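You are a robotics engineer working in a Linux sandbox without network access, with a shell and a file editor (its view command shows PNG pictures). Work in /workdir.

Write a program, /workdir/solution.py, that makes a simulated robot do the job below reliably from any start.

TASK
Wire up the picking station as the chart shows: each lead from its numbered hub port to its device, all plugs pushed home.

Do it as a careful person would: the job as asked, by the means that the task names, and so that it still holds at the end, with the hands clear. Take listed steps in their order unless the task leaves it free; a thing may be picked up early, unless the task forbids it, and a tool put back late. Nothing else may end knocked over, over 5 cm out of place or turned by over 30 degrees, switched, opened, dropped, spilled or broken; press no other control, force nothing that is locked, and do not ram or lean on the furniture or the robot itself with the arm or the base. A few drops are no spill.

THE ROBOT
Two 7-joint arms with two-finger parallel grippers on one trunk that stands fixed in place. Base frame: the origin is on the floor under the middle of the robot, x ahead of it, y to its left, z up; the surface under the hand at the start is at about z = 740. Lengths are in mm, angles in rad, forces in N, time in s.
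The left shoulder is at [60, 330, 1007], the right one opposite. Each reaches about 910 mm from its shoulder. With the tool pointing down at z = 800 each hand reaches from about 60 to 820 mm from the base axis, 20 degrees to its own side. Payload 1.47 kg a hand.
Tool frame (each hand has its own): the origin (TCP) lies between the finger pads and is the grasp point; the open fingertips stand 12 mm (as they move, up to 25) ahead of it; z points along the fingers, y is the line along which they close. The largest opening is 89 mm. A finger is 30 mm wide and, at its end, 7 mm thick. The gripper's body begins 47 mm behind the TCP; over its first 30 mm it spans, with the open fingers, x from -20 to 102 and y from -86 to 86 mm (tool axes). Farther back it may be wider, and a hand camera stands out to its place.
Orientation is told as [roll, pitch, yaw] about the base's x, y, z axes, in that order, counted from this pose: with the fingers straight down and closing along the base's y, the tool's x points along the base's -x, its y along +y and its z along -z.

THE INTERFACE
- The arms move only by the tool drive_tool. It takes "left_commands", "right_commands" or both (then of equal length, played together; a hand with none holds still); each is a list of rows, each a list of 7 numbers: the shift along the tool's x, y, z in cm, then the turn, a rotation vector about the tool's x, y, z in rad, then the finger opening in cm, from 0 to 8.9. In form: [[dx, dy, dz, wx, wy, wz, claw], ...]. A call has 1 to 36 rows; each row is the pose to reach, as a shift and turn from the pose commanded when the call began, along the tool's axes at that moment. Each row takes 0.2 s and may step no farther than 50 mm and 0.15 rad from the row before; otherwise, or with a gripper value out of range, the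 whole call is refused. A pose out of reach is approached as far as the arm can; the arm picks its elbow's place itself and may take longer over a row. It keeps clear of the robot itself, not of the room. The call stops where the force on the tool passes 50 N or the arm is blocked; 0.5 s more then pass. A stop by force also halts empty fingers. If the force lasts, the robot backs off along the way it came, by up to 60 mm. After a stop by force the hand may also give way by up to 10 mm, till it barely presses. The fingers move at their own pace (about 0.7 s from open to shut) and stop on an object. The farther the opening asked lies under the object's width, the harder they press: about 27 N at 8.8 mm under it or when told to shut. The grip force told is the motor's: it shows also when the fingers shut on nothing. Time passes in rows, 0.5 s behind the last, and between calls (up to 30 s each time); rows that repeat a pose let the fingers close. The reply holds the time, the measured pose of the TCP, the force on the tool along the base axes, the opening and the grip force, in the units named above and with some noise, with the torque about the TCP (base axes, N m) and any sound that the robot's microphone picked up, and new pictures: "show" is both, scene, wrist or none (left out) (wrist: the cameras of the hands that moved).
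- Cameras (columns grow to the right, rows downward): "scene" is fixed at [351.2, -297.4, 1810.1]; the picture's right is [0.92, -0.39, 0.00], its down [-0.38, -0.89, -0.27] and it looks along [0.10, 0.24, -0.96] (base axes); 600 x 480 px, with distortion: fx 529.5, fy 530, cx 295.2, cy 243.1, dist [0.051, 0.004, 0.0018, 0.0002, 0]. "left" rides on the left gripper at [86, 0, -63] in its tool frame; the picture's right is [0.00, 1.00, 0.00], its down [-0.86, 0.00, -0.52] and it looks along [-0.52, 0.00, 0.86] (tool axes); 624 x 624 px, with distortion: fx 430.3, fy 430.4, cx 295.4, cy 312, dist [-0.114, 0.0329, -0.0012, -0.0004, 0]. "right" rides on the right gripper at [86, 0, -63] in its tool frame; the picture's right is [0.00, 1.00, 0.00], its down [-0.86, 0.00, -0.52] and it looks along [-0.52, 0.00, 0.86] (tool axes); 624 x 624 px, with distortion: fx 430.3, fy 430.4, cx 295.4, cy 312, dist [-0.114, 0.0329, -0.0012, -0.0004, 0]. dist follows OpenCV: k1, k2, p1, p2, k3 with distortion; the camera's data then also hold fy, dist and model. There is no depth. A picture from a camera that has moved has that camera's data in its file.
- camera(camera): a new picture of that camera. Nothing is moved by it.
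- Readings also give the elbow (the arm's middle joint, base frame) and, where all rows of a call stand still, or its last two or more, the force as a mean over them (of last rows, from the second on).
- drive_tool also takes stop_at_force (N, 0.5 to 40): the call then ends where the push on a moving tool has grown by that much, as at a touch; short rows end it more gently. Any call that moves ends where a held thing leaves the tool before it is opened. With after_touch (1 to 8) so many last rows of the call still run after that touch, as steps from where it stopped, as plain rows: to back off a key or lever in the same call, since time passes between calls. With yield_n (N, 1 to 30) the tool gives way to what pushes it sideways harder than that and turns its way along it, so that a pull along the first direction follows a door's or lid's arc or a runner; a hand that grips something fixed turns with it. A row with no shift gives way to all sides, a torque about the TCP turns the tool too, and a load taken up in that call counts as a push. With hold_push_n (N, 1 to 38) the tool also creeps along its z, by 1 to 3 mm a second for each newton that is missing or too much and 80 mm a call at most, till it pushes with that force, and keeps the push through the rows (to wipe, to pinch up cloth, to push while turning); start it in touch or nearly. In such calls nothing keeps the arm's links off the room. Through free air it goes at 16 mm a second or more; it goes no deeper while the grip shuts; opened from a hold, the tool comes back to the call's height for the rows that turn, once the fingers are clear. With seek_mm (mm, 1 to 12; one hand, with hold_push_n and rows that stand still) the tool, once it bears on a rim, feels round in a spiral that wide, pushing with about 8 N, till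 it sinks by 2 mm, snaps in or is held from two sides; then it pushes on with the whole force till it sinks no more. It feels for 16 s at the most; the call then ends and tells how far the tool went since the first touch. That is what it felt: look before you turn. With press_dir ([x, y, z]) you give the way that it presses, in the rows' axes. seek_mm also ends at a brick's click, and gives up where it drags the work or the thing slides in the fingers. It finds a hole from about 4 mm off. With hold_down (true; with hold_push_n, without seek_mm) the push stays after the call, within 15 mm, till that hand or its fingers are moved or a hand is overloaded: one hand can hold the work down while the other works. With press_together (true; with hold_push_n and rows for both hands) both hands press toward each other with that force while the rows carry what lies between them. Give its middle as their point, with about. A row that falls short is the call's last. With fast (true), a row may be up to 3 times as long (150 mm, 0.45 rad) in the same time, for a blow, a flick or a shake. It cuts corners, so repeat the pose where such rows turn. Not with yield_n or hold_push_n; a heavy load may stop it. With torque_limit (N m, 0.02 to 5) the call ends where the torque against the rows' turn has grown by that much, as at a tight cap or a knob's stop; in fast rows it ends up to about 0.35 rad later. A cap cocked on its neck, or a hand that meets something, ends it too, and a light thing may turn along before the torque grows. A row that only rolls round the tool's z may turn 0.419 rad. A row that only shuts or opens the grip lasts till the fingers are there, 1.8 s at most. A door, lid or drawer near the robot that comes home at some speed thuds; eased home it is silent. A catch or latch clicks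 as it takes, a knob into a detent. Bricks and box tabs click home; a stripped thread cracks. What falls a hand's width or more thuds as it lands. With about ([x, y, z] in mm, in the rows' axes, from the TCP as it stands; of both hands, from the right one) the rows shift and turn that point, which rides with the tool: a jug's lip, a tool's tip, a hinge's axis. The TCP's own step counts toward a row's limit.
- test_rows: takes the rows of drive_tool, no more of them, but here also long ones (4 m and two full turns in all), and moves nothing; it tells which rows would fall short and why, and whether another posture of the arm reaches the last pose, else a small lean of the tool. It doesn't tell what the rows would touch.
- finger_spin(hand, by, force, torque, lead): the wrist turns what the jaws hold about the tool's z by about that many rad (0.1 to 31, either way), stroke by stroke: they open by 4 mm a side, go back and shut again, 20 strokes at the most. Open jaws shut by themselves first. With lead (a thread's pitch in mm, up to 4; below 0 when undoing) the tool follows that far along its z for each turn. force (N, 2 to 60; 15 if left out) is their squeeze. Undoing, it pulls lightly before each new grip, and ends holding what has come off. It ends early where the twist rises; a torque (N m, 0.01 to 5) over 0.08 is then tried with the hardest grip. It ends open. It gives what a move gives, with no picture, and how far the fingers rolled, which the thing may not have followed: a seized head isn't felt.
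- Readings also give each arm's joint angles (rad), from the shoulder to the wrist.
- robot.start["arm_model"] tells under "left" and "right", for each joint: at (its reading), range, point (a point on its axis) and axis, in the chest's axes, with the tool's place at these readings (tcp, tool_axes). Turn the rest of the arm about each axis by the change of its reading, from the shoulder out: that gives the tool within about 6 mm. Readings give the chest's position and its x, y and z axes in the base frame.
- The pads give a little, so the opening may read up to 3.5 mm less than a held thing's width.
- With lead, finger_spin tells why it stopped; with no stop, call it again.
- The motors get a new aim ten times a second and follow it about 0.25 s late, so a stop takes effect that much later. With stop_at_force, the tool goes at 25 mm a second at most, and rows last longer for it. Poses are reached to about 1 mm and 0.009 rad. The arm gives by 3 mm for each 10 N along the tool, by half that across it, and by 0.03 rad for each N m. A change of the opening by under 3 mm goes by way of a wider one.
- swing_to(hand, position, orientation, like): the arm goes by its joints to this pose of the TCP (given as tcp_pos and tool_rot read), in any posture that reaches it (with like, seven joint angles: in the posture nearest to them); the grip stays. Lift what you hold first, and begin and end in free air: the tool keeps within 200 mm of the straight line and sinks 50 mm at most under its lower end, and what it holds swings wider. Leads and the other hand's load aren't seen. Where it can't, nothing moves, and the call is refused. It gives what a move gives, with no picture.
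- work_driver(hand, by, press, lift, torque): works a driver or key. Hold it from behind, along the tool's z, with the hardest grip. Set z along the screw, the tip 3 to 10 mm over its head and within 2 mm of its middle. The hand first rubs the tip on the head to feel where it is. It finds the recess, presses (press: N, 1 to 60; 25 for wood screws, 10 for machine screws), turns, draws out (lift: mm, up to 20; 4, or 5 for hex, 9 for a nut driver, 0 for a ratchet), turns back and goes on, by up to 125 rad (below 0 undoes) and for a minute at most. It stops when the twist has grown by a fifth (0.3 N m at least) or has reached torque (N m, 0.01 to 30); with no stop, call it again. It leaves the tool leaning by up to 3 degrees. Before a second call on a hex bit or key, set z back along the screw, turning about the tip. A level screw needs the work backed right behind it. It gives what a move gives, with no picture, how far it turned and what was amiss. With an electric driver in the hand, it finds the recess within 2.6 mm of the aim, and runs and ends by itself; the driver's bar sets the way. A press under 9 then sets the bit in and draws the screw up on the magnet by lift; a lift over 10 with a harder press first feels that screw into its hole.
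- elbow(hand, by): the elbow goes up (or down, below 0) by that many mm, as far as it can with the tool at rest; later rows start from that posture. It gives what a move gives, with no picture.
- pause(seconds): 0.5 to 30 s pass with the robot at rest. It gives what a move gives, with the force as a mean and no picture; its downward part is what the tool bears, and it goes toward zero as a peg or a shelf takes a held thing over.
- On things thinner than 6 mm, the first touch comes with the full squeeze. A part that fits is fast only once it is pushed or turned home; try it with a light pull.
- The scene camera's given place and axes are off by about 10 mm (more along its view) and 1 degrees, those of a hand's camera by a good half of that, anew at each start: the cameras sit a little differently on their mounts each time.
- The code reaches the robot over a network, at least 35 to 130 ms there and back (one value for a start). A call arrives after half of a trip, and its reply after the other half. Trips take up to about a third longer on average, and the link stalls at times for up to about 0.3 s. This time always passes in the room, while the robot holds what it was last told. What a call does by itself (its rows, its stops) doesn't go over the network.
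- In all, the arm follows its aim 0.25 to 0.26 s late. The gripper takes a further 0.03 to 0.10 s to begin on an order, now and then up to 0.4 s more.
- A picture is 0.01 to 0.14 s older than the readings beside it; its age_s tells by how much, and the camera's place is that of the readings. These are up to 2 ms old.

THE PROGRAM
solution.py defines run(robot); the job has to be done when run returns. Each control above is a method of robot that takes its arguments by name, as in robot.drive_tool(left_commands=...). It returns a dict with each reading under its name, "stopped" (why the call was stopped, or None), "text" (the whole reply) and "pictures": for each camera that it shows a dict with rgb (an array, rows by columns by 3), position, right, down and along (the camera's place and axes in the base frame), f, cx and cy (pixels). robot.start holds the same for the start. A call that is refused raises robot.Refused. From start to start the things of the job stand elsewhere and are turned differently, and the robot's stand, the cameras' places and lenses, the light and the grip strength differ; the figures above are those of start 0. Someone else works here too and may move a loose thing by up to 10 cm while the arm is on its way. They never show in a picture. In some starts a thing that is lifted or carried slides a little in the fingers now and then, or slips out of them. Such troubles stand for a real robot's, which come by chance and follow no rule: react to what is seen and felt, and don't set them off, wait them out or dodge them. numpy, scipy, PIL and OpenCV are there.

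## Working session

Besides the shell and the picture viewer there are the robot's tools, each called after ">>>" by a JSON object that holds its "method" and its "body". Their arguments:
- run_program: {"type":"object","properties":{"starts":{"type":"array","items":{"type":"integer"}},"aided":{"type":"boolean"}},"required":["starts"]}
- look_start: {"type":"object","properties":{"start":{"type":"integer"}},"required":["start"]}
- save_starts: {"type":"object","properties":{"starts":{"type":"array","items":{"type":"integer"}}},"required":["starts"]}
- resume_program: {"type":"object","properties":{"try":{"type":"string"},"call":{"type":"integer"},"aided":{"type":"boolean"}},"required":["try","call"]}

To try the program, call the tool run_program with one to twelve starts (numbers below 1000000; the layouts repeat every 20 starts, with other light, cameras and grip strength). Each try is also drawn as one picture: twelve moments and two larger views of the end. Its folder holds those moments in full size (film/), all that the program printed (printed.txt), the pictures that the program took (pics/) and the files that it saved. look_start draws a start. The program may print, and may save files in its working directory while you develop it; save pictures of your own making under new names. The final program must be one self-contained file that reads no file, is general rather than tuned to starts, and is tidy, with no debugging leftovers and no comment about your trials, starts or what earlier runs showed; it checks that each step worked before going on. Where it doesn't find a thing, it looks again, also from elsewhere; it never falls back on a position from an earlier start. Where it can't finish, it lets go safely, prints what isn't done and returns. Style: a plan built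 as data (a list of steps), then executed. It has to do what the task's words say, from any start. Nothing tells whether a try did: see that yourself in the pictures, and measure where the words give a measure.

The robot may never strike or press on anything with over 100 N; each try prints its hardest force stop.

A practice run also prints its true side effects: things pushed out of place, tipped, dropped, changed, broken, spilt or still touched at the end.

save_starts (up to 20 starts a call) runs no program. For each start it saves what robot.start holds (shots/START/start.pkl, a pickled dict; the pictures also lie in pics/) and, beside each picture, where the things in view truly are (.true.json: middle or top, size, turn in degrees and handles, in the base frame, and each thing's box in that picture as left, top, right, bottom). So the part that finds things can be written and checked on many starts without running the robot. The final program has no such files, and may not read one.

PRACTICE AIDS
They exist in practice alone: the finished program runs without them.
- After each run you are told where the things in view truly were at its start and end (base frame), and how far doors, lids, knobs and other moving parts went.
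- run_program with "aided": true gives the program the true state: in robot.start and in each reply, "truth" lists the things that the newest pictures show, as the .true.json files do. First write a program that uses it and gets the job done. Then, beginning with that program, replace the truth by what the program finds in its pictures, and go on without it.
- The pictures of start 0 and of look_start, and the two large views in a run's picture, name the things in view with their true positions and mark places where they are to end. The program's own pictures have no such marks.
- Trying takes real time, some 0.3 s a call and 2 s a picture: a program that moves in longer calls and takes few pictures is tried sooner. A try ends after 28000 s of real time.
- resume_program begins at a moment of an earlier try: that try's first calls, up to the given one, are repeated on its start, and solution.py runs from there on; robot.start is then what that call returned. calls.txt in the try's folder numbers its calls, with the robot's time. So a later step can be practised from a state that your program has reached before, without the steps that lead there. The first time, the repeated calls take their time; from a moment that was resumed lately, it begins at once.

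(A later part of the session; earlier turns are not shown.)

```bash
cd /workdir/dev; cat p3_hand.py
```

```text
# ---------------------------------------------------------------- moving a hand

class Hand:
    """One arm with its gripper and camera. Its yaw counts on past half a turn, as the wrist is wound."""

    def __init__(self, robot, side):
        self.robot, self.side = robot, side
        self.sign = 1 if side == "left" else -1
        self.shoulder = SHOULDER * [1, self.sign, 1]
        self.mount = np.zeros(6)
        self.opening = WIDE_OPEN
        self.read(robot.start)
        self.aim = self.pose  # the pose that the arm is taken to be commanded to

    def call(self, control, **arguments):
        try:
            return getattr(self.robot, control)(**arguments)
        except self.robot.Refused as refusal:
            raise Trouble(f"the robot refused {control}: {refusal}") from None

    def read(self, reply):
        self.joints = np.array(reply[f"{self.side}_joint angles"])
        self.pose = np.r_[reply[f"{self.side}_tcp_pos"], reply[f"{self.side}_tool_rot"]]
        wound = self.middle_yaw(self.pose) + self.sign * self.joints[6]
        self.pose[5] = wound + wrap(self.pose[5] - wound)
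        self.width = reply[f"{self.side}_width"]
        self.force = np.array(reply.get(f"{self.side}_mean force", reply[f"{self.side}_force"]))
        return reply

    def middle_yaw(self, pose):
        x, y, _ = pose[:3] - self.shoulder
        return np.arctan2(y, x) + self.sign * WRIST_MIDDLE

    def span(self, pose):
        """From the shoulder to the wrist's centre, with the hand at this pose."""
        up = turn(pose[3:])[:, 2]
        span = pose[:3] + WRIST_BACK * up - self.shoulder
        across = span - (span @ up) * up
        return span - WRIST_ASIDE * across / np.linalg.norm(across)

    def reaches(self, pose):
        return (FULL_SPAN[0] < np.linalg.norm(self.span(pose)) < FULL_SPAN[1]
                and abs(wrap(pose[5] - self.middle_yaw(pose))) < WRIST_PLAY)

    def carries(self, start, end):
        """Whether the hand gets from one pose to the other without turning the long way round."""
        return self.reaches(start) and self.reaches(end) and abs(self.wound(end)[5] - self.wound(start)[5]) < 3.6

    def strain(self, pose):
        """Grows with the way to the pose, and steeply where the arm is folded, stretched out or near the other."""
        span = np.linalg.norm(self.span(pose))
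        return span / 300 + abs(span - np.clip(span, *EASY_SPAN)) / 10 + max(-self.sign * pose[1] - 180, 0) / 15

    def within_reach(self, pose):
        span = self.span(pose)
        length = np.linalg.norm(span)
        return pose + np.r_[span * (np.clip(length, *EASY_SPAN) / length - 1), 0, 0, 0]

    def wound(self, pose):
        """The same pose, with the yaw that the wrist can get to."""
        middle = self.middle_yaw(pose)
        return np.r_[pose[:5], middle + wrap(pose[5] - middle)]

    def drive(self, poses, show="none", **options):
        axes = turn(self.aim[3:]) @ TOOL_AXES
        rows = [[*((pose[:3] - self.aim[:3]) @ axes / 10).tolist(),
                 *Rotation.from_matrix(axes.T @ turn(pose[3:]) @ TOOL_AXES).as_rotvec().tolist(),
                 self.opening / 10] for pose in poses]
        reply = self.read(self.call("drive_tool", **{f"{self.side}_commands": rows}, show=show, **options))
        arrived = not reply["stopped"] and self.is_at(poses[-1], 2.0)
        self.aim = 0.55 * poses[-1] + 0.45 * self.pose if arrived else self.pose
        return reply

    def move(self, *targets, step=40.0, hold=0, show="none", **options):
        """Go through the targets in straight lines. Returns the last reply; a stop ends the move."""
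        while True:
            poses = [self.aim]
            for target in map(self.wound, targets):
                change = target - poses[-1]
                count = int(max(np.linalg.norm(change[:3]) / step, np.linalg.norm(change[3:]) / 0.13)) + 1
                poses += list(np.linspace(poses[-1], target, count + 1)[1:])
            poses = poses[1:]
            too_far = (i for i, pose in enumerate(poses) if i == 36 - hold or abs(pose[5] - self.pose[5]) > 2.8)
            count = next(too_far, None)
            if count is None:
                return self.drive(poses + poses[-1:] * hold, show, **options)
            reply = self.drive(poses[:count], **options)
            if reply["stopped"] or not self.is_at(poses[count - 1], 15):
                return reply
            targets = poses[count:]

    def is_at(self, pose, within=4.0):
        error = pose - self.pose
        return np.linalg.norm(error[:3]) < within and np.abs(wrap(error[3:])).max() < 0.02 + 0.008 * within

    def go(self, *targets, within=4.0, **options):
        """Like move, but the hand has to arrive."""
        stopped = self.move(*targets, **options)["stopped"]
        if not stopped and not self.is_at(targets[-1], within) and self.is_at(targets[-1], 15):
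            stopped = self.move(targets[-1], **options)["stopped"]
        if stopped or not self.is_at(targets[-1], within):
            raise Trouble(f"the {self.side} hand did not get to {targets[-1].round(2)}: {stopped or 'out of reach'}")

    def settle(self, pose):
        for _ in range(2):
            if not self.is_at(pose, 1.0):
                self.go(pose, hold=1)

    def grip(self, opening, show="none"):
        self.opening = opening
        return self.drive([self.aim] * 2, show)

    def give_way(self):
        """Follow the pull of a cable that has caught on the fingers, till it slackens."""
        for _ in range(4):
            pull = np.linalg.norm(self.force[:2])
            if pull > 2.5:
                print("  give way", self.force)  # DEV
                self.move(self.pose + np.r_[12 * self.force[:2] / pull, 0, 0, 0, 0], step=6, hold=3, stop_at_force=4)

    def swing(self, pose, joints):
        """Go to the pose by the joints, into the posture that is nearest to these angles."""
        self.read(self.call("swing_to", hand=self.side, position=pose[:3].tolist(),
                            orientation=wrap(pose[3:]).tolist(), like=joints.tolist()))
        self.aim = self.pose

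    def route(self, target):
        """The corners of a way to the target that stays above the station."""
        level = TABLE_LEVEL + TRAVEL_HEIGHT
        rise = [at_height(self.pose, level)] if self.pose[2] < level - 30 else []
        arrive = [at_height(target, level)] if target[2] < level - 30 else []
        return [*rise, *arrive, target]

    def approach(self, target):
        """Come down to the target from above, and stand exactly there."""
        self.go(*self.route(at_height(target, TABLE_LEVEL + TRAVEL_HEIGHT)), within=25)
        self.go(target, hold=1)
        self.settle(target)

    def look(self, pose):
        """Take a picture from this pose, or from as near to it as the arm gets."""
        reply = self.move(*self.route(self.within_reach(pose)), hold=1, show="wrist")
        if reply["stopped"]:
            raise Trouble(f"the {self.side} hand met something: {reply['stopped']}")
        return self.view(reply)

    def view(self, reply=None):
        """The hand camera's picture in the reply, or else a new one."""
        if not reply or self.side not in reply.get("pictures", {}):
            reply = self.call("camera", camera=self.side)
        return View(reply["pictures"][self.side], self.mount)


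# ---------------------------------------------------------------- choosing a grip

def gripper_shell(opening):
    """Points on the outside of the fingers, the gripper's body, the camera and the wrist, in the hand's frame."""
    z = np.arange(-FINGER_TIP, 76, 5)
    half_x = np.interp(z, [35, 47], [FINGER_HALF + 0.5, 22])
    half_y = np.interp(z, [-25, -10, 10, 20, 50], [*(opening / 2 + np.array([7, 13, 17, 34])), 67])
    sides = [np.c_[a * half_x, b * half_y, z] for a in (-1, 1) for b in (-1, 0, 1)]
    x = np.arange(-124.0, -20, 6)
    underside = np.interp(x, [-124, -106, -70, -20], [70, 42, 63, 85])
    camera = [np.c_[x, np.full(len(x), y), underside] for y in (-25, 0, 25)]
    return np.concatenate([*sides, *camera, lattice((-45, 45), (-60, 60), (110, 150, 200, 250))])


def plug_points(colour):
    length, width, height = TIPS[colour]
    return np.r_[lattice(np.linspace(-1, 1, 12), np.linspace(-1, 1, 8), (0, 1)) * BODY,
                 lattice(np.arange(0, length + 1, 2) + BODY[0], (-width / 2, 0, width / 2), [height / 2]),
                 lattice(np.arange(BOOT_END, -BODY[0], 2), (-3, 0, 3), [3])]


def solid_clutter(plugs):
    """Points on these plugs, and the cost of each: if it is between or under the fingers, and if they brush it."""
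    points = np.concatenate([np.zeros((0, 3))] + [place(plug.pose, plug_points(plug.colour)) for plug in plugs])
    return points, np.full((len(points), 2), 5.0)


def clutter_around(plug, views, others, station):
    """As solid_clutter, together with the cables near the plug: the places coloured in all the views."""
    grid = lattice(np.arange(-55, 36, 2.5), np.arange(-44, 45, 2), (4, 11, 15, 20, 26, 33, 41, 50))
    points = place(np.r_[plug.pose[:2], station.table, 0, 0, plug.pose[5]], grid)
    labels = np.array([view.label_at(view.project(points)[0]) for view in views])
    taken = np.zeros(len(points), bool)
    x, y, _ = unplace(unrolled(plug.pose), points).T
    for colour, label in LABEL.items():
        shown = (labels > BARE).all(0) & ((labels == label).sum(0) >= 2)
        if colour == plug.colour:
            shown &= np.abs(y) > np.where(x > -BODY[0] - 3, BODY[1] + 2.5, 5.5)
        elif colour == "white":  # metal tips look white too
            shown &= (np.abs(y) > BODY[1]) | (x < BODY[0] - 3)
        taken |= shown
    solid, costs = solid_clutter(others)
    return np.r_[points[taken], solid], np.r_[np.where(grid[taken, 2:] < 5, [0.08, 0.02], [0.6, 0.06]), costs]


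@dataclass(frozen=True)
class Hold:
    """A way to hold a plug."""
    part: str
    spot: tuple    # of the fingers' middle, along the plug and across it
    opening: float
    depths: tuple  # the least and the most that the fingertips go past the plug's axis
    cost: float


HOLDS = (
    Hold("sides", (-6.5, 0), PLUG_OPENING, (-1.5, 4.0), 0.0),
    Hold("sides", (-6.5, 0), 22, (-1.5, 4.0), 0.3),
    Hold("sides", (-6.5, 0), PLUG_OPENING, (-1.5, 1.2), 0.0),
    Hold("sides", (-6.5, 0), 22, (-1.5, 1.2), 0.3),
    Hold("sides", (8, 0), PLUG_OPENING, (-1.5, 4.0), 0.5),
    Hold("sides", (17, 0), 23, (-1.5, 1.2), 1.5),
    Hold("boot", (-31, 0), 12, (2.0, 5.5), 1.0),
)
TILTS = lattice((0, 0.2, -0.2, 0.35, -0.35), (0, 0.17, 0.32, -0.17))  # roll and pitch of the hand
END_HOLDS = tuple(Hold("ends", (4, across), 50, (0.0, 5.7), 0.0) for across in (19.2, -19.2))  # with the fingers' edges
END_TILTS = lattice((0, 0.08, -0.08), (0, 0.17, 0.25, 0.32, -0.17, -0.25, -0.32))
WIDTHS = {"sides": (11.5, 22.0), "boot": (3.0, 9.5), "ends": (25.0, 43.0)}
SQUARE_GRIP = 18.3  # the most that the fingers stand apart when they lie flat on a plug's sides


@dataclass
class Grip:
    hand: Hand
    hold: Hold
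    pose: np.ndarray
    spot: np.ndarray  # the plug's pose
    cost: float

    def held(self, plug, hand_pose):
        """Where the plug sits in the hand once the fingers have shut on it."""
        held = compose(invert(hand_pose), unrolled(plug.pose))
        if self.hold.part == "sides":
            return np.array([held[0], 0, held[2], 0, held[4], np.pi * round(held[5] / np.pi)])
        return held

    def plugs_in(self, plug, seat, station):
        """Whether the plug can go into this seat held like this."""
        if self.hold.part != "sides":
            return False
        grasp = invert(self.held(plug, self.pose))
        poses = [compose(pose, grasp) for pose in np.linspace(before_socket(seat, plug.colour), seat, 3)]
        shell = gripper_shell(PLUG_OPENING)
        return all(self.hand.carries(self.pose, pose) and station.clearance(place(pose, shell)) > 2 for pose in poses)

    def likeness(self, other):
        """1 for the same grip, falling to 0 for one that differs clearly."""
        change = self.pose - other.pose
        distance = np.r_[change[:3] / 20, wrap(change[3:]) / 0.5]
        return np.exp(-distance @ distance) * (1 if self.hand is other.hand else 0.5)


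def unrolled(pose):
    return pose * [1, 1, 1, 0, 1, 1]


def before_socket(seat, colour, gap=5.0):
    return compose(seat, np.array([-TIPS[colour][0] - gap, 0, 0, 0, 0, 0]))


def off_the_table(pose, opening, station):
    """The hand's pose, raised as far as the gripper needs to stay above the table."""
    return lifted(pose, max(station.table + 0.8 - place(pose, gripper_shell(opening))[:, 2].min(), 0))


def backed_off(pose, by):
    return np.r_[place(pose, [0, 0, by]), pose[3:]]


def grips_for(plug, hands, clutter, station):
    """The ways to take the plug from above, the best first."""
    points, costs = clutter
    grips = []
    ways = list(itertools.product(HOLDS, TILTS, (np.pi, 0)))
    if station.in_front(plug.pose[:3]) < ELBOW_ROOM - 20:
        ways += itertools.product(END_HOLDS, END_TILTS, (np.pi / 2, -np.pi / 2))
    for hold, tilt, facing in ways:
        shell = gripper_shell(hold.opening)
        pose = compose(unrolled(plug.pose), np.array([*hold.spot, 0, 0, 0, facing]))
        pose[3:5] = np.clip(pose[3:5], -0.5, 0.5) + tilt
        rise = turn(pose[3:])[2]
        room = pose[2] - station.table - 0.8 - np.abs(rise[:2]) @ [FINGER_HALF, hold.opening / 2 + 7]
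        depth = min(hold.depths[1], room / rise[2])
        bite = depth + (hold.part == "boot") * 12 * np.cos(facing) * np.sin(tilt[1])
        if bite < max(hold.depths[0], 10.5 * abs(tilt[0]) - 4.1):
            continue
        pose = backed_off(pose, FINGER_TIP - depth)
        if min(station.clearance(place(backed_off(pose, by), shell)) for by in (0, 20)) < 3:
            continue
        x, y, z = unplace(pose, points).T
        outside = np.abs(y) - hold.opening / 2
        met = ((np.abs(x) < FINGER_HALF + (-1.5 if hold.part == "ends" else 1.5)) & (z > -FINGER_TIP - 0.5)
               & (outside < np.interp(z, [-25, -10, 10, 20], [9, 15, 19, 36])))
        crowding = np.where(outside < 6, *costs.T)[met].sum()
        cost = crowding + hold.cost + 0.5 * (facing == 0) + np.abs(tilt) @ [3, 2] + 0.05 * (4 - depth)
        grips += [Grip(hand, hold, pose, plug.pose, cost + hand.strain(pose))
                  for hand in hands if hand.reaches(pose)]
    return sorted(grips, key=lambda grip: grip.cost)


def free_spots(plug, view, station, begun):
    """Poses near the plug at which it would lie in the open and clear of the begun leads, the best first."""
    headings = np.r_[plug.pose[5], station.heading + np.array([-1.5, 0, 1.5])]
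    shifts = lattice(np.arange(-160, 161, 10), np.arange(-160, 161, 10), headings)
    poses = np.zeros((len(shifts), 6))
    poses[:, :2], poses[:, 2], poses[:, 5] = plug.pose[:2] + shifts[:, :2], station.table + BODY[2], shifts[:, 2]
    footprint = place_all(poses, lattice(np.arange(-26, 27, 4), np.arange(-28, 29, 4), [-3]))
    labels = view.label_at(view.project(footprint)[0])
    vacated = (np.abs(unplace(plug.pose, footprint)[..., :2] - [-12, 0]) < [42, 11]).all(-1)
    taken = np.where(labels == HIDDEN, 0.15, labels > HIDDEN) * ~vacated
    ahead = station.in_front(poses[:, :3])
    tethers = np.linalg.norm([poses[:, :3] - station.seat(socket)[:3] for socket in CHART[plug.colour]], axis=-1)
    cost = (30 * taken.mean(1) + np.maximum(85 - ahead, 0) / 10 + np.maximum(ahead - BENCH_DEPTH + 55, 0) / 6
            + np.maximum(tethers.max(0) - CABLE_LENGTH + 30, 0) / 20
            + np.linalg.norm(shifts[:, :2], axis=1) / 100 + np.abs(wrap(poses[:, 5] - plug.pose[5])) / 2)
    ways = np.linspace(plug.pose[:3], poses[:, :3], 50, axis=1)
    cost += 3 * view.shows_other_lead(ways - [0, 0, BODY[2] - CABLE_RADIUS], plug.colour).any(1)
    if plug.colour not in begun:  # leads that are wired before it sweep the table near the sockets
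        cost += np.maximum(station.in_front(plug.pose[:3]) - ahead, 0) / 25
    for colour in begun - {plug.colour}:
        cost += np.interp(station.beside_loop(colour, poses[:, :3]), [0, 1.05, 1.12, 1.3], [10, 6, 1.5, 0])
    for twin in twins_beside(plug, view, station):
        x, y, _ = (twin.pose[:3] - poses[:, :3]).T
        apart = np.sign(plug.to_the_left(twin.pose)) * (y * np.cos(poses[:, 5]) - x * np.sin(poses[:, 5]))
        before = station.in_front(twin.pose[:3])
        after = before + 0.6 * (ahead - station.in_front(plug.pose[:3]))
        cost += np.clip(38 - apart, 0, 60) / 12
        cost += np.abs(after - np.clip(after, ELBOW_ROOM, max(BENCH_DEPTH - 50, before))) / 8
    return poses[cost.argsort()]


def tugs_for(cable, crossing, colour, view, hands, station):
    """Ways to pinch a cable behind a crossing and draw its plug through: hand, first and last pose, the best first."""
    fingers = lattice(np.arange(-18, 19, 3), np.arange(-21, 22, 3), (0, 18, 36))
    shell = gripper_shell(CABLE_OPENING)
    tugs = []
    for at in range(crossing + 30, min(crossing + 150, len(cable) - 170), 8):
        along, away = cable[at + 10] - cable[at - 10], cable[at] - cable[crossing]
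        pinch = np.r_[cable[at], 0, 0, np.arctan2(along[1], along[0])]
        rest = unplace(pinch, np.r_[cable[:at - 30], cable[at + 30:]])
        doubled = (np.abs(rest[:, :2]) < 18).all(1).any()
        for swerve, short in lattice(np.arange(-0.9, 1, 0.3), (0, 30, 60)):
            end = place(np.r_[cable[crossing], 0, 0, np.arctan2(away[1], away[0]) + swerve], [at + 45 - short, 0, 0])
            way = np.linspace(pinch, np.r_[end, pinch[3:]], 8)
            crowding = view.shows_other_lead(place_all(way, fingers), colour).mean(1)
            taut = np.linalg.norm(end - cable[-1]) - (len(cable) - at - 50)
            if not 60 < station.in_front(end) < BENCH_DEPTH - 55:
                continue
            cost = (80 * crowding[0] + 30 * crowding.mean() + 5 * doubled + abs(swerve) + short / 20
                    + (at - crossing) / 100 + max(taut, 0) / 8)
            for facing, hand in itertools.product((0, HALF_TURN), hands):
                first = at_height(way[0] + facing, station.table + FINGER_TIP + 0.6)
                last = at_height(way[-1] + facing, first[2] + 14)
                if hand.carries(first, last) and min(station.clearance(place(p, shell)) for p in (first, last)) > 5:
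                    tugs.append((cost + hand.strain(first) + hand.strain(last), hand, first, last))
    return [tug[1:] for tug in sorted(tugs, key=lambda tug: tug[0])]
```

```bash
cd /workdir/dev; sed -n 1,300p p4_job.py
```

```text
# ---------------------------------------------------------------- the steps

SEARCH_POSES = ((330, 70, 1020, 0, -0.3, 0), (280, 160, 1020, 0, -0.4, 0), (430, 120, 1000, 0, -0.3, 0))
CALIBRATION_POSES = (  # of the left hand, in the station's frame
    (-130, 70, 100, 0, -0.45, 0.1), (-75, 110, 130, 0.4, 0.05, 0.2), (-120, 300, 105, 0, -0.4, 0.3),
    (-90, 230, 110, -0.3, -0.1, 1.1), (-90, 100, 108, -0.42, 0, 1.57),
    (-90, 70, 108, 0.42, 0, -1.57), (-90, 200, 110, 0.35, -0.1, -1.3),
)
CLOSE_LOOKS = (  # of the hand, from the plug: away from the camera, sideways, up
    (-10, 55, 115), (55, 0, 115), (-10, -55, 115),
)
DETOUR = 4.0     # cost of laying a plug down first
ATTEMPTS = 5     # for each socket and stage
TUGS = 3         # for each lead
ROUNDS = 4
CARRY_HEIGHT = 100.0
PUSH = 18.0
TIPPING_ROLL = 0.95  # that lays a plug flat which stands on its edge


class Job:
    def __init__(self, robot):
        self.robot = robot
        self.hands = [Hand(robot, "left"), Hand(robot, "right")]
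        self.station = None
        self.seated = {}     # socket: colour
        self.last_left = {}  # colour: how far to the left its loose plugs were last seen
        self.laid = {}       # colour: the spot where a plug was laid aside, and its socket
        self.begun = set()   # the leads whose wiring has begun
        self.failed = []     # grips that did not work in this step
        self.tugs = dict.fromkeys(CHART, 0)
        self.tipping = itertools.cycle((TIPPING_ROLL, -TIPPING_ROLL))
        self.inspected = False

    # ------------------------------------------------------------ getting about

    def rest(self, hand):
        """Bring an arm to its side, into its usual posture."""
        pose = mirrored(REST, hand.sign)
        if not hand.is_at(pose, 30):
            hand.move(*hand.route(pose))
        if not hand.is_at(pose, 30) or np.abs(hand.joints - REST_JOINTS).max() > 0.9:
            print("  swing", hand.side, hand.pose, hand.joints)  # DEV
            if hand.pose[2] < pose[2] - 80:
                hand.move(at_height(hand.pose, pose[2] - 80))
            if hand.pose[2] < TABLE_LEVEL + 90:
                raise Trouble(f"the {hand.side} hand does not come up from the table")
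            hand.swing(pose, REST_JOINTS)

    def use(self, hand):
        """Get the other arm out of this one's way, and unwind this one if its shoulder is twisted far."""
        for other in self.hands:
            if other is not hand:
                self.rest(other)
        if np.abs(hand.joints[[0, 2]]).max() > 2:
            self.rest(hand)
        return hand

    def hand_for(self, pose):
        return self.use(min(self.hands, key=lambda hand: np.linalg.norm(hand.span(pose))))

    def see(self, hand, pose):
        """A labelled picture from this pose, without the plugs that are home."""
        view = hand.look(pose).classify(self.station)
        for socket, colour in self.seated.items():
            corners = lattice((BOOT_END - 2, BODY[0]), (-11.5, 11.5), (-9.5, 9.5))
            view.hide(place(self.station.seat(socket), corners), colour)
        return view

    def withdraw(self):
        """Let go of whatever a hand holds near the table, and lift the hands clear."""
        for hand in self.hands:
            if hand.opening == 0:
                if hand.width > 1:
                    low = at_height(hand.pose, TABLE_LEVEL + FINGER_TIP + 6)
                    hand.move(off_the_table(low, PLUG_OPENING, self.station), step=5, stop_at_force=3)
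                hand.give_way()
                hand.grip(max(PLUG_OPENING, hand.width + 6))
            for options in [{"stop_at_force": 4}] * 3 + [{"step": 4}]:
                if hand.pose[2] < TABLE_LEVEL + TRAVEL_HEIGHT - 30:
                    hand.move(at_height(hand.pose, TABLE_LEVEL + TRAVEL_HEIGHT - 20), **options)
                    hand.give_way()

    def park(self):
        self.withdraw()
        for hand in self.hands:
            self.rest(hand)

    def recover(self, trouble):
        print(trouble)
        try:
            self.park()
        except Trouble as further:
            print(further)

    # ------------------------------------------------------------ the station

    def measure_station(self):
        for hand in self.hands:
            hand.mount = np.zeros(6)
        self.find_station()
        self.calibrate()

    def find_station(self):
        views = (hand.view(self.robot.start) for hand in self.hands if self.station is None)
        further = (self.use(hand).look(mirrored(pose, hand.sign)) for hand in self.hands for pose in SEARCH_POSES)
        for view in itertools.chain(views, further):
            matched, station = recognise_station(view)
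            print("station", matched)  # DEV
            if matched > 5.5:
                self.station = station
                return
        raise Trouble("the row of sockets was not found")

    def calibrate(self):
        """Measure the station and both cameras' mounts from close pictures of the sockets."""
        shots = []
        for hand in self.hands:
            self.use(hand)
            for pose in CALIBRATION_POSES:
                picture = hand.look(self.station.pose_at(*mirrored(pose, hand.sign))).picture
                shots.append((hand.side, picture, dark_holes(picture["rgb"])))
        frontal = shots[::len(CALIBRATION_POSES)]
        for chosen, within, leeway in ((frontal, 22, 3), (shots, 16, 10), (shots, 8, 10)):
            self.fit_station(chosen, within, leeway=leeway)
        self.station = Station(*self.station.pose[:2], self.feel_table(), self.station.heading)
        if self.fit_station(shots, 3, leeway=0.15, wobble=0.07) > 0.6:
            raise Trouble("the sockets do not lie as expected")

    def fit_station(self, shots, within, **leeways):
        mounts = {hand.side: hand.mount for hand in self.hands}
        sightings = [(side, picture, match_holes(View(picture, mounts[side]), holes, self.station, within))
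                     for side, picture, holes in shots]
        if any(np.mean([len(pairs) for side, _, pairs in sightings if side == own]) < 1.5 for own in mounts):
            raise Trouble("too few sockets were seen from close by")
        sightings = [sighting for sighting in sightings if sighting[2]]
        self.station, mounts, error = adjust(self.station, mounts, sightings, **leeways)
        print("calibration", self.station.pose * [1, 1, 1, 0, 0, 1000], round(error, 2), *[m * [1, 1, 1, 1e3, 1e3, 1e3] for m in mounts.values()], [len(s[2]) for s in sightings])  # DEV
        for hand in self.hands:
            hand.mount = mounts[hand.side]
        return error

    def feel_table(self):
        """Touch a bare spot with the fingertips. Returns the table's level."""
        view = self.overview(-250)
        spots = place(self.station.pose, lattice(np.arange(-170, -79, 10), np.arange(-400, -99, 10), [0]))
        patch = lattice(*[np.arange(-32, 33, 2)] * 2, [0])
        taken = (view.label_at(view.project(spots[:, None] + patch)[0]) != BARE).sum(1)
        for spot in spots[taken.argsort()[:40:15]]:
            touch = np.r_[spot + [0, 0, FINGER_TIP], 0, 0, -np.pi / 2]
            hand = self.hand_for(touch)
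            hand.opening = PLUG_OPENING
            hand.approach(lifted(touch, 20))
            stopped = hand.move(lifted(touch, -6), step=1.5, hold=2, stop_at_force=3)["stopped"]
            level = hand.pose[2] - FINGER_TIP
            print("  table", level, hand.force, hand.pose)  # DEV
            self.withdraw()
            if stopped and abs(level - self.station.table) < 2.5:
                return level
        raise Trouble("the table was not felt where it was seen")

    # ------------------------------------------------------------ finding loose plugs

    def overview(self, left, ahead=70, up=260):
        """Look out over the table from above the sockets."""
        pose = self.station.pose_at(-ahead, left, up, yaw=np.pi)
        hand = self.hand_for(pose)
        hand.opening = WIDE_OPEN
        return self.see(hand, pose)

    def sightings(self, colour):
        """Yield (plugs, view) for each overview that shows loose plugs of this colour, doubtful ones late."""
        first = self.last_left.get(colour, midway(colour))
        lefts = [first, *sorted((-400, -200, 0, 200, 400), key=lambda left: abs(left - first))]
        for ahead, up in ((70, 260), (170, 200)):
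            doubtful = []
            for left in lefts:
                view = self.overview(left, ahead, up)
                plugs = find_plugs(view, colour, self.station)
                seen_at = self.station.local(plugs[0].pose[:3])[1] if plugs else left
                if abs(seen_at - left) > 150:
                    view = self.overview(np.clip(seen_at, -400, 400), ahead, up)
                    plugs = find_plugs(view, colour, self.station)
                self.report("overview", plugs, view)  # DEV
                if plugs and min(map(self.doubt, plugs)) < DOUBTFUL:
                    yield plugs, view
                elif plugs:
                    doubtful.append((plugs, view))
            yield from sorted(doubtful, key=lambda sighting: min(map(self.doubt, sighting[0])))

    def doubt(self, plug):
        """A plug's misfit, and more for each grip that failed at its place."""
        return plug.misfit + 0.07 * sum(plug.gap(grip.spot) < 10 for grip in self.failed)

    def examine(self, plug):
        """Measure a plug from close by. Returns it with the clutter around it, or None if it is not there."""
        hand = self.hand_for(np.r_[plug.pose[:2], self.station.table + 60, 0, 0, 0])
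        hand.opening = PLUG_OPENING
        yaw = hand.middle_yaw(plug.pose)
        yaw += np.clip(wrap(plug.pose[5] + np.pi - yaw), -2.1, 2.1)
        views, corners = [], place(plug.pose, BODY_CORNERS)
        for offset in CLOSE_LOOKS:
            pose = compose(np.r_[plug.pose[:2], self.station.table, 0, 0, yaw], np.r_[offset, 0, 0, 0])
            for _ in range(12):
                if self.station.hides(corners[self.station.in_front(corners) > 2], place(pose, CAMERA)).any():
                    pose[:3] -= 7 * self.station.inward
            while self.station.clearance(place(pose, gripper_shell(hand.opening))) < 15:
                pose[:3] += [0, 0, 8] - 2 * self.station.inward
            views.append(self.see(hand, pose))
        fits = [fit for colour in CHART for fit in measure_plugs(views, colour, self.station, plug.pose)]
        self.report("close", fits, views[-1])  # DEV
        own = [fit for fit in fits if fit.colour == plug.colour and fit.gap(plug.pose) < 45]
        if not own:
            return None
        plug = min(own, key=lambda fit: fit.misfit + max(fit.gap(plug.pose) - 10, 0) / 100)
        others = [fit for fit in fits if fit.gap(plug.pose) > 12 or fit.colour not in (plug.colour, "white")]
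        return plug, clutter_around(plug, views, others + self.seated_plugs(), self.station)

    def seated_plugs(self):
        return [Plug(colour, self.station.seat(socket), 0.0) for socket, colour in self.seated.items()]

    def open_sockets(self, colour):
        return sorted((socket for socket in CHART[colour] if socket not in self.seated), key=SOCKETS.get)

    def drag(self, plug, socket):
        """From 1, where a loose lead would be dragged along behind this plug, to -1, where it would unfold."""
        loose = len(self.open_sockets(plug.colour)) == 2
        return loose * np.sin(plug.pose[5] - self.station.heading) * np.sign(SOCKETS[socket] - midway(plug.colour))

    def pair_off(self, plugs):
        """Give each plug of a lead an open socket, so that the lead's legs do not cross."""
        colour = plugs[0].colour
        sockets = self.open_sockets(colour)
        plugs = sorted((plug for plug in plugs if plug.misfit < plugs[0].misfit + 0.2), key=self.doubt)
        if len(sockets) < 2:
            return [(plug, sockets[0]) for plug in plugs]
        spot, socket = self.laid.get(colour, (None, None))
        if socket and min(plug.gap(spot) for plug in plugs) < 35:
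            plugs.sort(key=lambda plug: plug.gap(spot))
            sockets.sort(key=lambda other: other != socket)
        elif len(plugs) < 2:
            sockets.sort(key=lambda other: self.drag(plugs[0], other))
        elif plugs[0].to_the_left(plugs[1].pose) < plugs[1].to_the_left(plugs[0].pose):
            plugs.reverse()
        return list(zip(plugs, sockets))

    def locate(self, colour, sockets):
        """Find a loose plug for one of these sockets, the handier of two: it, its clutter, its socket and an overview."""
        def effort(pair):
            plug, socket = pair
            clutter = solid_clutter([other for other in plugs if other is not plug])
            cost = self.choose_grip(plug, clutter, socket, DETOUR)[0] + 2.2 * self.drag(*pair) + 12 * self.doubt(plug)
            ahead = self.station.in_front(plug.pose[:3])
            return cost + ahead / 80 - max(ELBOW_ROOM - 20 - ahead, 0) / 4

        for plugs, view in self.sightings(colour):
            for plug, socket in sorted(self.pair_off(plugs), key=effort):
                found = socket in sockets and self.examine(plug)
                if found:
                    self.last_left[colour] = self.station.local(found[0].pose[:3])[1]
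                    return (*found, socket, view)
        return None

    def in_the_way(self, colour):
        """Like locate, for a plug of another lead that lies where this lead is going to hang."""
        def distance(pair):
            return self.station.beside_loop(colour, pair[0].pose[:3])

        view = self.overview(midway(colour))
        leads = [find_plugs(view, other, self.station) for other in CHART if other != colour and self.open_sockets(other)]
        self.report("room", sum(leads, []), view)  # DEV
        for plug, socket in sorted((pair for plugs in leads if plugs for pair in self.pair_off(plugs)), key=distance):
            found = self.doubt(plug) < DOUBTFUL and distance((plug, socket)) < 1.05 and self.examine(plug)
            if found:
                return (*found, socket, view)
        return None

    def follow(self, plug, view):
        """The course of this plug's lead, or None, with the overview that shows it."""
        ends = [self.station.seat(socket) for socket in CHART[plug.colour] if socket in self.seated]
        ends += [twin.pose for twin in find_plugs(view, plug.colour, self.station) if twin.gap(plug.pose) > 13.5]
        if not ends:
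            return None, view
        cable = follow_cable(view, plug, ends[0], self.station)
        if cable is None:
            lefts = self.station.local([plug.pose[:3], place(plug.pose, [-220, 0, 0]), ends[0][:3]])[:, 1]
            view = self.overview(np.clip((lefts.min() + lefts.max()) / 2, -400, 400), up=310)
            cable = follow_cable(view, plug, ends[0], self.station)
        return cable, view

    # ------------------------------------------------------------ handling loose plugs

    def choose_grip(self, plug, clutter, socket, detour):
        """The least cost, its grip, and whether the plug is to go straight into the socket with that grip."""
        seat = self.station.seat(socket)
        best = (np.inf, None, False)
        for grip in grips_for(plug, self.hands, clutter, self.station):
            cost = grip.cost + 1.5 * sum(map(grip.likeness, self.failed))
            if cost + detour < best[0]:
                best = (cost + detour, grip, False)
```

```bash
cd /workdir/dev; sed -n 300,600p p4_job.py; cat p5_dev.py build.py
```

```text
                best = (cost + detour, grip, False)
            cost += grip.hand.strain(seat)
            if cost < best[0] and grip.plugs_in(plug, seat, self.station):
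                best = (cost, grip, True)
        return best

    def pick(self, plug, grip):
        """Shut the fingers on the plug. Returns its pose in the hand."""
        hand = self.use(grip.hand)
        hand.opening = grip.hold.opening
        hand.approach(backed_off(grip.pose, 20))
        stopped = hand.move(grip.pose, step=5, hold=1, stop_at_force=6)["stopped"]
        if not stopped and not hand.is_at(grip.pose, 2.5):
            hand.move(grip.pose, hold=1, stop_at_force=4)
        if not hand.is_at(grip.pose, 2.5):
            raise Trouble("the fingers did not get down beside the plug")
        hand.settle(grip.pose)
        hand.grip(0)
        print("  gripped", hand.pose - hand.wound(grip.pose), hand.width, hand.force)  # DEV
        least, most = WIDTHS[grip.hold.part]
        if not least < hand.width < most:
            width = hand.width
            hand.grip(grip.hold.opening)
            raise Trouble(f"the fingers shut to {width:.0f} mm, not on the plug's {grip.hold.part}")
        held = grip.held(plug, hand.pose)
        if grip.hold.part == "sides" and hand.width > SQUARE_GRIP:  # off the table, the plug turns flat to the fingers
            hand.move(lifted(hand.pose, 10), step=5, hold=3, stop_at_force=6)
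            print("  squared", hand.width)  # DEV
        return held

    def carry(self, hand, target, level):
        """Bring the hand with its plug over the target, at this level or above, without tugging at the cable."""
        width, shell = hand.width, gripper_shell(PLUG_OPENING)
        way = np.linspace(hand.pose, hand.wound(target), 20)
        while level < TABLE_LEVEL + TRAVEL_HEIGHT and any(
                self.station.clearance(place(at_height(pose, level), shell)) < 4 for pose in way):
            level += 10
        hand.go(at_height(hand.pose, level), at_height(target, level), step=15, hold=1, stop_at_force=6)
        if hand.width < min(width, 2 * BODY[1]) - 2:
            raise Trouble("the plug slipped out of the fingers")

    def put_down(self, hand, target, opening):
        """Carry the held plug low to where the hand is at the target, and let go."""
        self.carry(hand, target, max(hand.pose[2], target[2] + 25))
        hand.move(lifted(target, 8), step=10, stop_at_force=4)
        hand.move(target, step=3, stop_at_force=3)
        hand.grip(opening)
        hand.move(backed_off(hand.pose, 18), step=6, stop_at_force=6)

    def lay_aside(self, plug, grip, held, socket, view, roll):
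        """Lay the held plug down in the open, rolled by so much, where it can be taken for its socket."""
        hand, seat = grip.hand, self.station.seat(socket)
        opening = min(grip.hold.opening, hand.width + 8)
        for spot in free_spots(plug, view, self.station, self.begun)[:1000]:
            target = off_the_table(compose(spot + [0, 0, 0, roll, 0, 0], invert(held)), opening, self.station)
            handy = any(other.carries(compose(spot, HALF_TURN), compose(seat, HALF_TURN)) for other in self.hands)
            if (handy and hand.carries(grip.pose, target)
                    and self.station.clearance(place(target, gripper_shell(opening))) > 5):
                print("  lay aside at", self.station.local(spot[:3]), spot[5], roll)  # DEV
                self.laid[plug.colour] = spot, socket
                return self.put_down(hand, target, opening)
        raise Trouble("there is no free place to lay the plug")

    def slide_out(self, plug, grip):
        """Slide the held plug away from the station. The fingers push the lead's other plug along."""
        by = ELBOW_ROOM - self.station.in_front(plug.pose[:3])
        grip.hand.move(lifted(grip.pose, 1) - np.r_[by * self.station.inward, 0, 0, 0], step=5, stop_at_force=5)
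        grip.hand.grip(grip.hold.opening)
        grip.hand.move(backed_off(grip.hand.pose, 18), step=6, stop_at_force=6)

    def tug(self, hand, first, last):
        """Pinch a cable that lies on the table and draw it along."""
        self.use(hand).opening = CABLE_OPENING
        hand.approach(lifted(first, 20))
        hand.move(first, step=5, hold=1, stop_at_force=4)
        hand.grip(0)
        print("  pinched", hand.pose - hand.wound(first), hand.width, hand.force)  # DEV
        if hand.width > 1:
            hand.move(at_height(first, last[2]), last, step=8, stop_at_force=5)
        print("  tugged", hand.pose - hand.wound(last), hand.width, hand.force)  # DEV
        self.withdraw()

    def unthread(self, plug, view):
        """If this lead is threaded through a finished one, draw it back out. Returns whether it was moved."""
        colour = plug.colour
        finished = [other for other in CHART if not self.open_sockets(other) and side_by_side(colour, other)]
        if not finished or self.tugs[colour] >= TUGS:
            return False
        cable, view = self.follow(plug, view)
        print("  followed", CALLS[0], None if cable is None else {other: passes_under(view, cable, other, self.station) for other in CHART if other != colour and passes_under(view, cable, other, self.station)}, round(follow_cable.cost, 1))  # DEV
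        if cable is None:
            return False
        courses = (cable, cable[::-1])[:len(self.open_sockets(colour))]
        passes = [(passes_under(view, course, other, self.station), course) for course in courses for other in finished]
        threaded = [(crossings[0], course) for crossings, course in passes if len(crossings) % 2]
        for crossing, course in sorted(threaded, key=lambda entry: entry[0]):
            for tug in tugs_for(course, crossing, colour, view, self.hands, self.station):
                print("  tug", crossing, tug[0].side, self.station.local(tug[1][:3]), self.station.local(tug[2][:3]), tug[1][5])  # DEV
                self.tugs[colour] += 1
                self.tug(*tug)
                return True
        return False

    # ------------------------------------------------------------ sockets

    def push_home(self, hand, home):
        """Push the held plug in, till the hand is at home or past it. Returns whether the plug snapped in."""
        reply = hand.move(home + np.r_[10 * self.station.inward, 0, 0, 0], step=1.5, hold=2, stop_at_force=PUSH)
        print("  pushed", hand.pose - hand.wound(home), hand.force, reply.get("heard"), bool(reply["stopped"]))  # DEV
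        if "snap" not in reply.get("heard", "") and reply["stopped"] and hand.width > WIDTHS["sides"][0]:
            direction = self.station.inward @ turn(hand.pose[3:]) @ TOOL_AXES
            reply = hand.drive([hand.aim] * 3, hold_push_n=PUSH, seek_mm=4, press_dir=direction.tolist())
            print("  sought", hand.pose - hand.wound(home), hand.force, reply.get("heard"), reply["stopped"])  # DEV
        return "snap" in reply.get("heard", "") and (home - hand.pose)[:3] @ self.station.inward < 5

    def plug_in(self, plug, grip, held, socket):
        """Take the held plug to its socket and push it home. If that fails, put it back."""
        hand, seat = grip.hand, self.station.seat(socket)
        ready = compose(before_socket(seat, plug.colour), invert(held))
        level = self.station.table + CARRY_HEIGHT
        try:
            self.carry(hand, ready, level)
            hand.go(ready, step=10, hold=1, stop_at_force=6)
            hand.settle(ready)
            if not self.push_home(hand, compose(seat, invert(held))):
                hand.move(ready, step=5)
                hand.move(at_height(ready, level), step=15, stop_at_force=6)
                raise Trouble(f"the plug did not go into {socket}")
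        except Trouble:
            if hand.width > WIDTHS["sides"][0]:
                self.put_down(hand, lifted(grip.pose, 2), grip.hold.opening)
            raise
        self.seated[socket] = plug.colour
        hand.grip(PLUG_OPENING)
        aside = unplace(seat, compose(hand.pose, held)[:3])[1]
        self.station = Station(*self.station.pose_at(0, 0.25 * np.clip(aside, -1.5, 1.5), 0)[[0, 1, 2, 5]])

    def handle(self, plug, clutter, socket, view, detour):
        """Plug a plug in, or lay it in the open if that costs less. Returns whether it was laid down."""
        cost, grip, direct = self.choose_grip(plug, clutter, socket, detour)
        if not grip:
            raise Trouble(f"no hand gets at the {plug.colour} plug")
        print("  grip", socket, grip.hand.side, grip.hold.part, grip.hold.spot, grip.hold.opening, grip.pose, round(grip.cost, 2), round(cost, 2), direct)  # DEV
        try:
            held = self.pick(plug, grip)
            on_edge = grip.hold.part == "sides" and grip.hand.width < BODY[1] + BODY[2]
            roll = next(self.tipping) if on_edge and plug.colour in FLAT_TIPPED else 0
            direct = direct and not roll and grip.hand.width <= SQUARE_GRIP
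            if direct:
                self.plug_in(plug, grip, held, socket)
            elif grip.hold.part == "ends":
                self.slide_out(plug, grip)
            else:
                self.lay_aside(plug, grip, held, socket, view, roll)
            self.withdraw()
        except Trouble as trouble:
            self.failed.append(grip)
            self.recover(f"{plug.colour} lead: {trouble}")
            return False
        return not direct

    def make_room(self, colour):
        """Move other leads' plugs out from where this lead is going to hang."""
        self.begun.add(colour)
        self.failed = []
        for _ in range(4):
            found = self.open_sockets(colour) and self.in_the_way(colour)
            if not found:
                return
            self.handle(*found, detour=0)

    def wire(self, colour, sockets):
        """Plug a lead into these sockets. The more often a plug was laid aside, the less that is preferred."""
        self.failed, detours = [], dict.fromkeys(sockets, DETOUR)
        for _ in range(ATTEMPTS * len(sockets)):
            if all(socket in self.seated for socket in sockets):
                return
            self.inspected = False
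            found = self.locate(colour, sockets)
            if not found:
                raise Trouble(f"no loose {colour} plug was found")
            plug, _, socket, view = found
            if not self.unthread(plug, view):
                twins = twins_beside(plug, view, self.station)  # one that lies against the station is drawn away first
                cramped = any(self.station.in_front(twin.pose[:3]) < ELBOW_ROOM / 2 for twin in twins)
                detours[socket] += 1.5 * self.handle(*found, detours[socket] - cramped * DETOUR)

    def press_again(self, socket, out):
        """Grip a plug that sticks out of its socket by so much and push it. Returns whether it is there."""
        pose = compose(self.station.seat(socket), np.array([-6.5 - out, 0, 0, 0, 0.17, np.pi]))
        pose = backed_off(pose, FINGER_TIP - 4)
        hand = self.hand_for(pose)
        hand.opening = PLUG_OPENING
        hand.approach(lifted(pose, 25))
        hand.go(pose, step=5, hold=1, stop_at_force=5)
        hand.grip(0)
        there = hand.width > WIDTHS["sides"][0]
        if there:
            hand.move(pose + np.r_[(out + 8) * self.station.inward, 0, 0, 0], step=1.5, hold=2, stop_at_force=PUSH)
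        print("  pressed again", socket, there, hand.pose - hand.wound(pose), hand.force)  # DEV
        hand.grip(PLUG_OPENING)
        self.withdraw()
        return there

    def inspect(self):
        """Look down on the sockets: press home what sticks out, and note what is missing."""
        if self.inspected:
            return
        checked = True
        for left in (295, 70, -70, -295):
            pose = self.station.pose_at(-85, left, 160, pitch=0.3, yaw=np.pi)
            hand = self.hand_for(pose)
            hand.opening = WIDE_OPEN
            view = hand.look(pose).classify(self.station)
            outs = {socket: sticks_out(view, colour, self.station.seat(socket)) for socket, colour in self.seated.items()
                    if abs(SOCKETS[socket] - left) < 100 and SOCKETS[socket] * left > 0}
            flush = min([out for out in outs.values() if out is not None] + [1.2])
            print("  inspect", outs, CALLS[0])  # DEV
            for socket, out in outs.items():
                if out is not None and out < flush + 0.9:
                    continue
                checked = False
                try:
                    if not self.press_again(socket, out or 0):
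                        del self.seated[socket]
                except Trouble as trouble:
                    self.recover(f"{socket}: {trouble}")
        self.inspected = checked

    def report(self, what, plugs, view):  # DEV
        print(f"  {what} #{CALLS[0]}", " ".join(f"{p.colour[:2]}{self.station.local(p.pose[:3]).round(1).tolist()}r{p.pose[3]:.2f}p{p.pose[4]:.2f}h{np.degrees(wrap(p.pose[5])):.0f}m{p.misfit:.2f}" for p in plugs))  # DEV


@dataclass(frozen=True)
class Step:
    name: str
    arguments: tuple = ()
    tries: int = 2
    vital: bool = False


def make_plan():
    """Measure the station, wire each lead and look the work over. Later rounds mend what is amiss."""
    wiring = []
    for colour, sockets in STAGES:
        if sockets == CHART[colour]:
            wiring.append(Step("make_room", (colour,)))
        wiring.append(Step("wire", (colour, sockets)))
    return [Step("measure_station", tries=3, vital=True), *(wiring + [Step("inspect")]) * ROUNDS, Step("park")]


def execute(job, step):
    """Returns whether the step went through."""
    for _ in range(step.tries):
        try:
            dev_step(job, step.name, step.arguments)  # DEV
            getattr(job, step.name)(*step.arguments)
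            return True
        except Trouble as trouble:
            job.recover(trouble)
    return False


def run(robot):
    robot = Recorder(robot)  # DEV
    job = Job(robot)
    plan = make_plan()
    plan = dev_plan(job, plan)  # DEV
    for step in plan:
        if not execute(job, step) and step.vital:
            break
    dev_step(job, "end", ())  # DEV
    if STEPS: return print("seated", job.seated)  # DEV
    for colour, sockets in CHART.items():
        for socket in sockets:
            if socket not in job.seated:
                print(f"Not done: the {colour} lead is not plugged into {socket}")


# ---- development only
import time as _time, json as _json
np.set_printoptions(precision=2, suppress=True, linewidth=220)
CALLS = [0]; LAST = [-1]
class Recorder:
    def __init__(self, robot):
        self.r = robot; self.start = robot.start; self.Refused = robot.Refused; self.t = robot.start["time_s"]; self.f = open("trace.txt", "w")
    def __getattr__(self, name):
        def call(**kw):
            rep = getattr(self.r, name)(**kw); CALLS[0] += 1; self.t = rep.get("time_s", self.t)
            odd = [l for l in rep["text"].split("\n") if "reach" in l or "left the" in l or "slip" in l or "blocked" in l or "passes" in l or "over 50" in l]
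            if odd: print("   !", CALLS[0], odd)
            if rep.get("heard"): print("   heard", CALLS[0], rep["heard"])
            side = "left" if "left_commands" in kw or kw.get("hand") == "left" or kw.get("camera") == "left" else "right"
            self.f.write(_json.dumps(dict(n=CALLS[0], name=name, side=side, rows=len(kw.get(side + "_commands", [])), opt={k: v for k, v in kw.items() if "commands" not in k},
                t=self.t, stopped=rep.get("stopped"), **{k[len(side) + 1:]: v for k, v in rep.items() if k.startswith(side + "_")}), default=lambda a: np.asarray(a).tolist()) + "\n"); self.f.flush()
            return rep
        return call
def dev_step(job, name, arguments):
    if name not in ("wire", "make_room") or job.open_sockets(arguments[0]): print(f"== {name} {arguments} call {CALLS[0]} t {job.robot.t}")
    LAST[0] = CALLS[0]
    if job.station is not None:
        with open("states.txt", "a") as f:
            f.write(_json.dumps(dict(call=CALLS[0], step=[name, list(arguments)], station=[*job.station.pose[:3], job.station.heading], seated=job.seated, last_left=job.last_left, begun=list(job.begun), laid={c: [s.tolist(), k] for c, (s, k) in job.laid.items()},
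                hands=[dict(mount=h.mount.tolist(), yaw=h.pose[5], opening=h.opening) for h in job.hands])) + "\n")
def dev_plan(job, plan):
    if RESUME:
        job.station = Station(*RESUME["station"]); job.seated = RESUME["seated"]; job.last_left = RESUME["last_left"]; CALLS[0] = RESUME["call"]; job.begun = set(RESUME["begun"]); job.laid = {c: (np.array(s), k) for c, (s, k) in RESUME["laid"].items()}
        for h, s in zip(job.hands, RESUME["hands"]):
            h.mount = np.array(s["mount"]); h.opening = s["opening"]
        if experiment:
            experiment(job); return []
        if PLAN: return [Step(p[0], tuple(p[1:])) for p in PLAN]
        plan = plan[_json.loads(_json.dumps([[p.name, p.arguments] for p in plan])).index(RESUME["step"]):]
    return plan[:STEPS] if STEPS else plan
"""build.py final | dev [steps [run call]]"""
import sys,json,glob,os
src=''.join(open(f'/workdir/dev/{p}').read() for p in ('p1_model.py','p2_see.py','p3_hand.py','p4_job.py'))
if sys.argv[1]=='final':
    out='\n'.join(l for l in src.split('\n') if not l.endswith('# DEV'))
    while '\n\n\n\n' in out: out=out.replace('\n\n\n\n','\n\n\n')
else:
    steps=int(sys.argv[2]) if len(sys.argv)>2 else 0
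    res=None
    if len(sys.argv)>3:
        d=glob.glob(f'/workdir/runs/{sys.argv[3]}*')[0]
        res=[s for s in map(json.loads,open(d+'/states.txt')) if s['call']==int(sys.argv[4])][-1]
        print(d,res['step'])
    out=src+open('/workdir/dev/p5_dev.py').read()+f'STEPS = {steps}\nRESUME = {res!r}\n'
    out+=open(os.environ['EXP']).read() if 'EXP' in os.environ else 'experiment = None\n'
    out+=f'PLAN = {os.environ.get("PLAN")}\n'
    open('/workdir/dev/s.py','w').write(out)
open('/workdir/solution.py','w').write(out)
```

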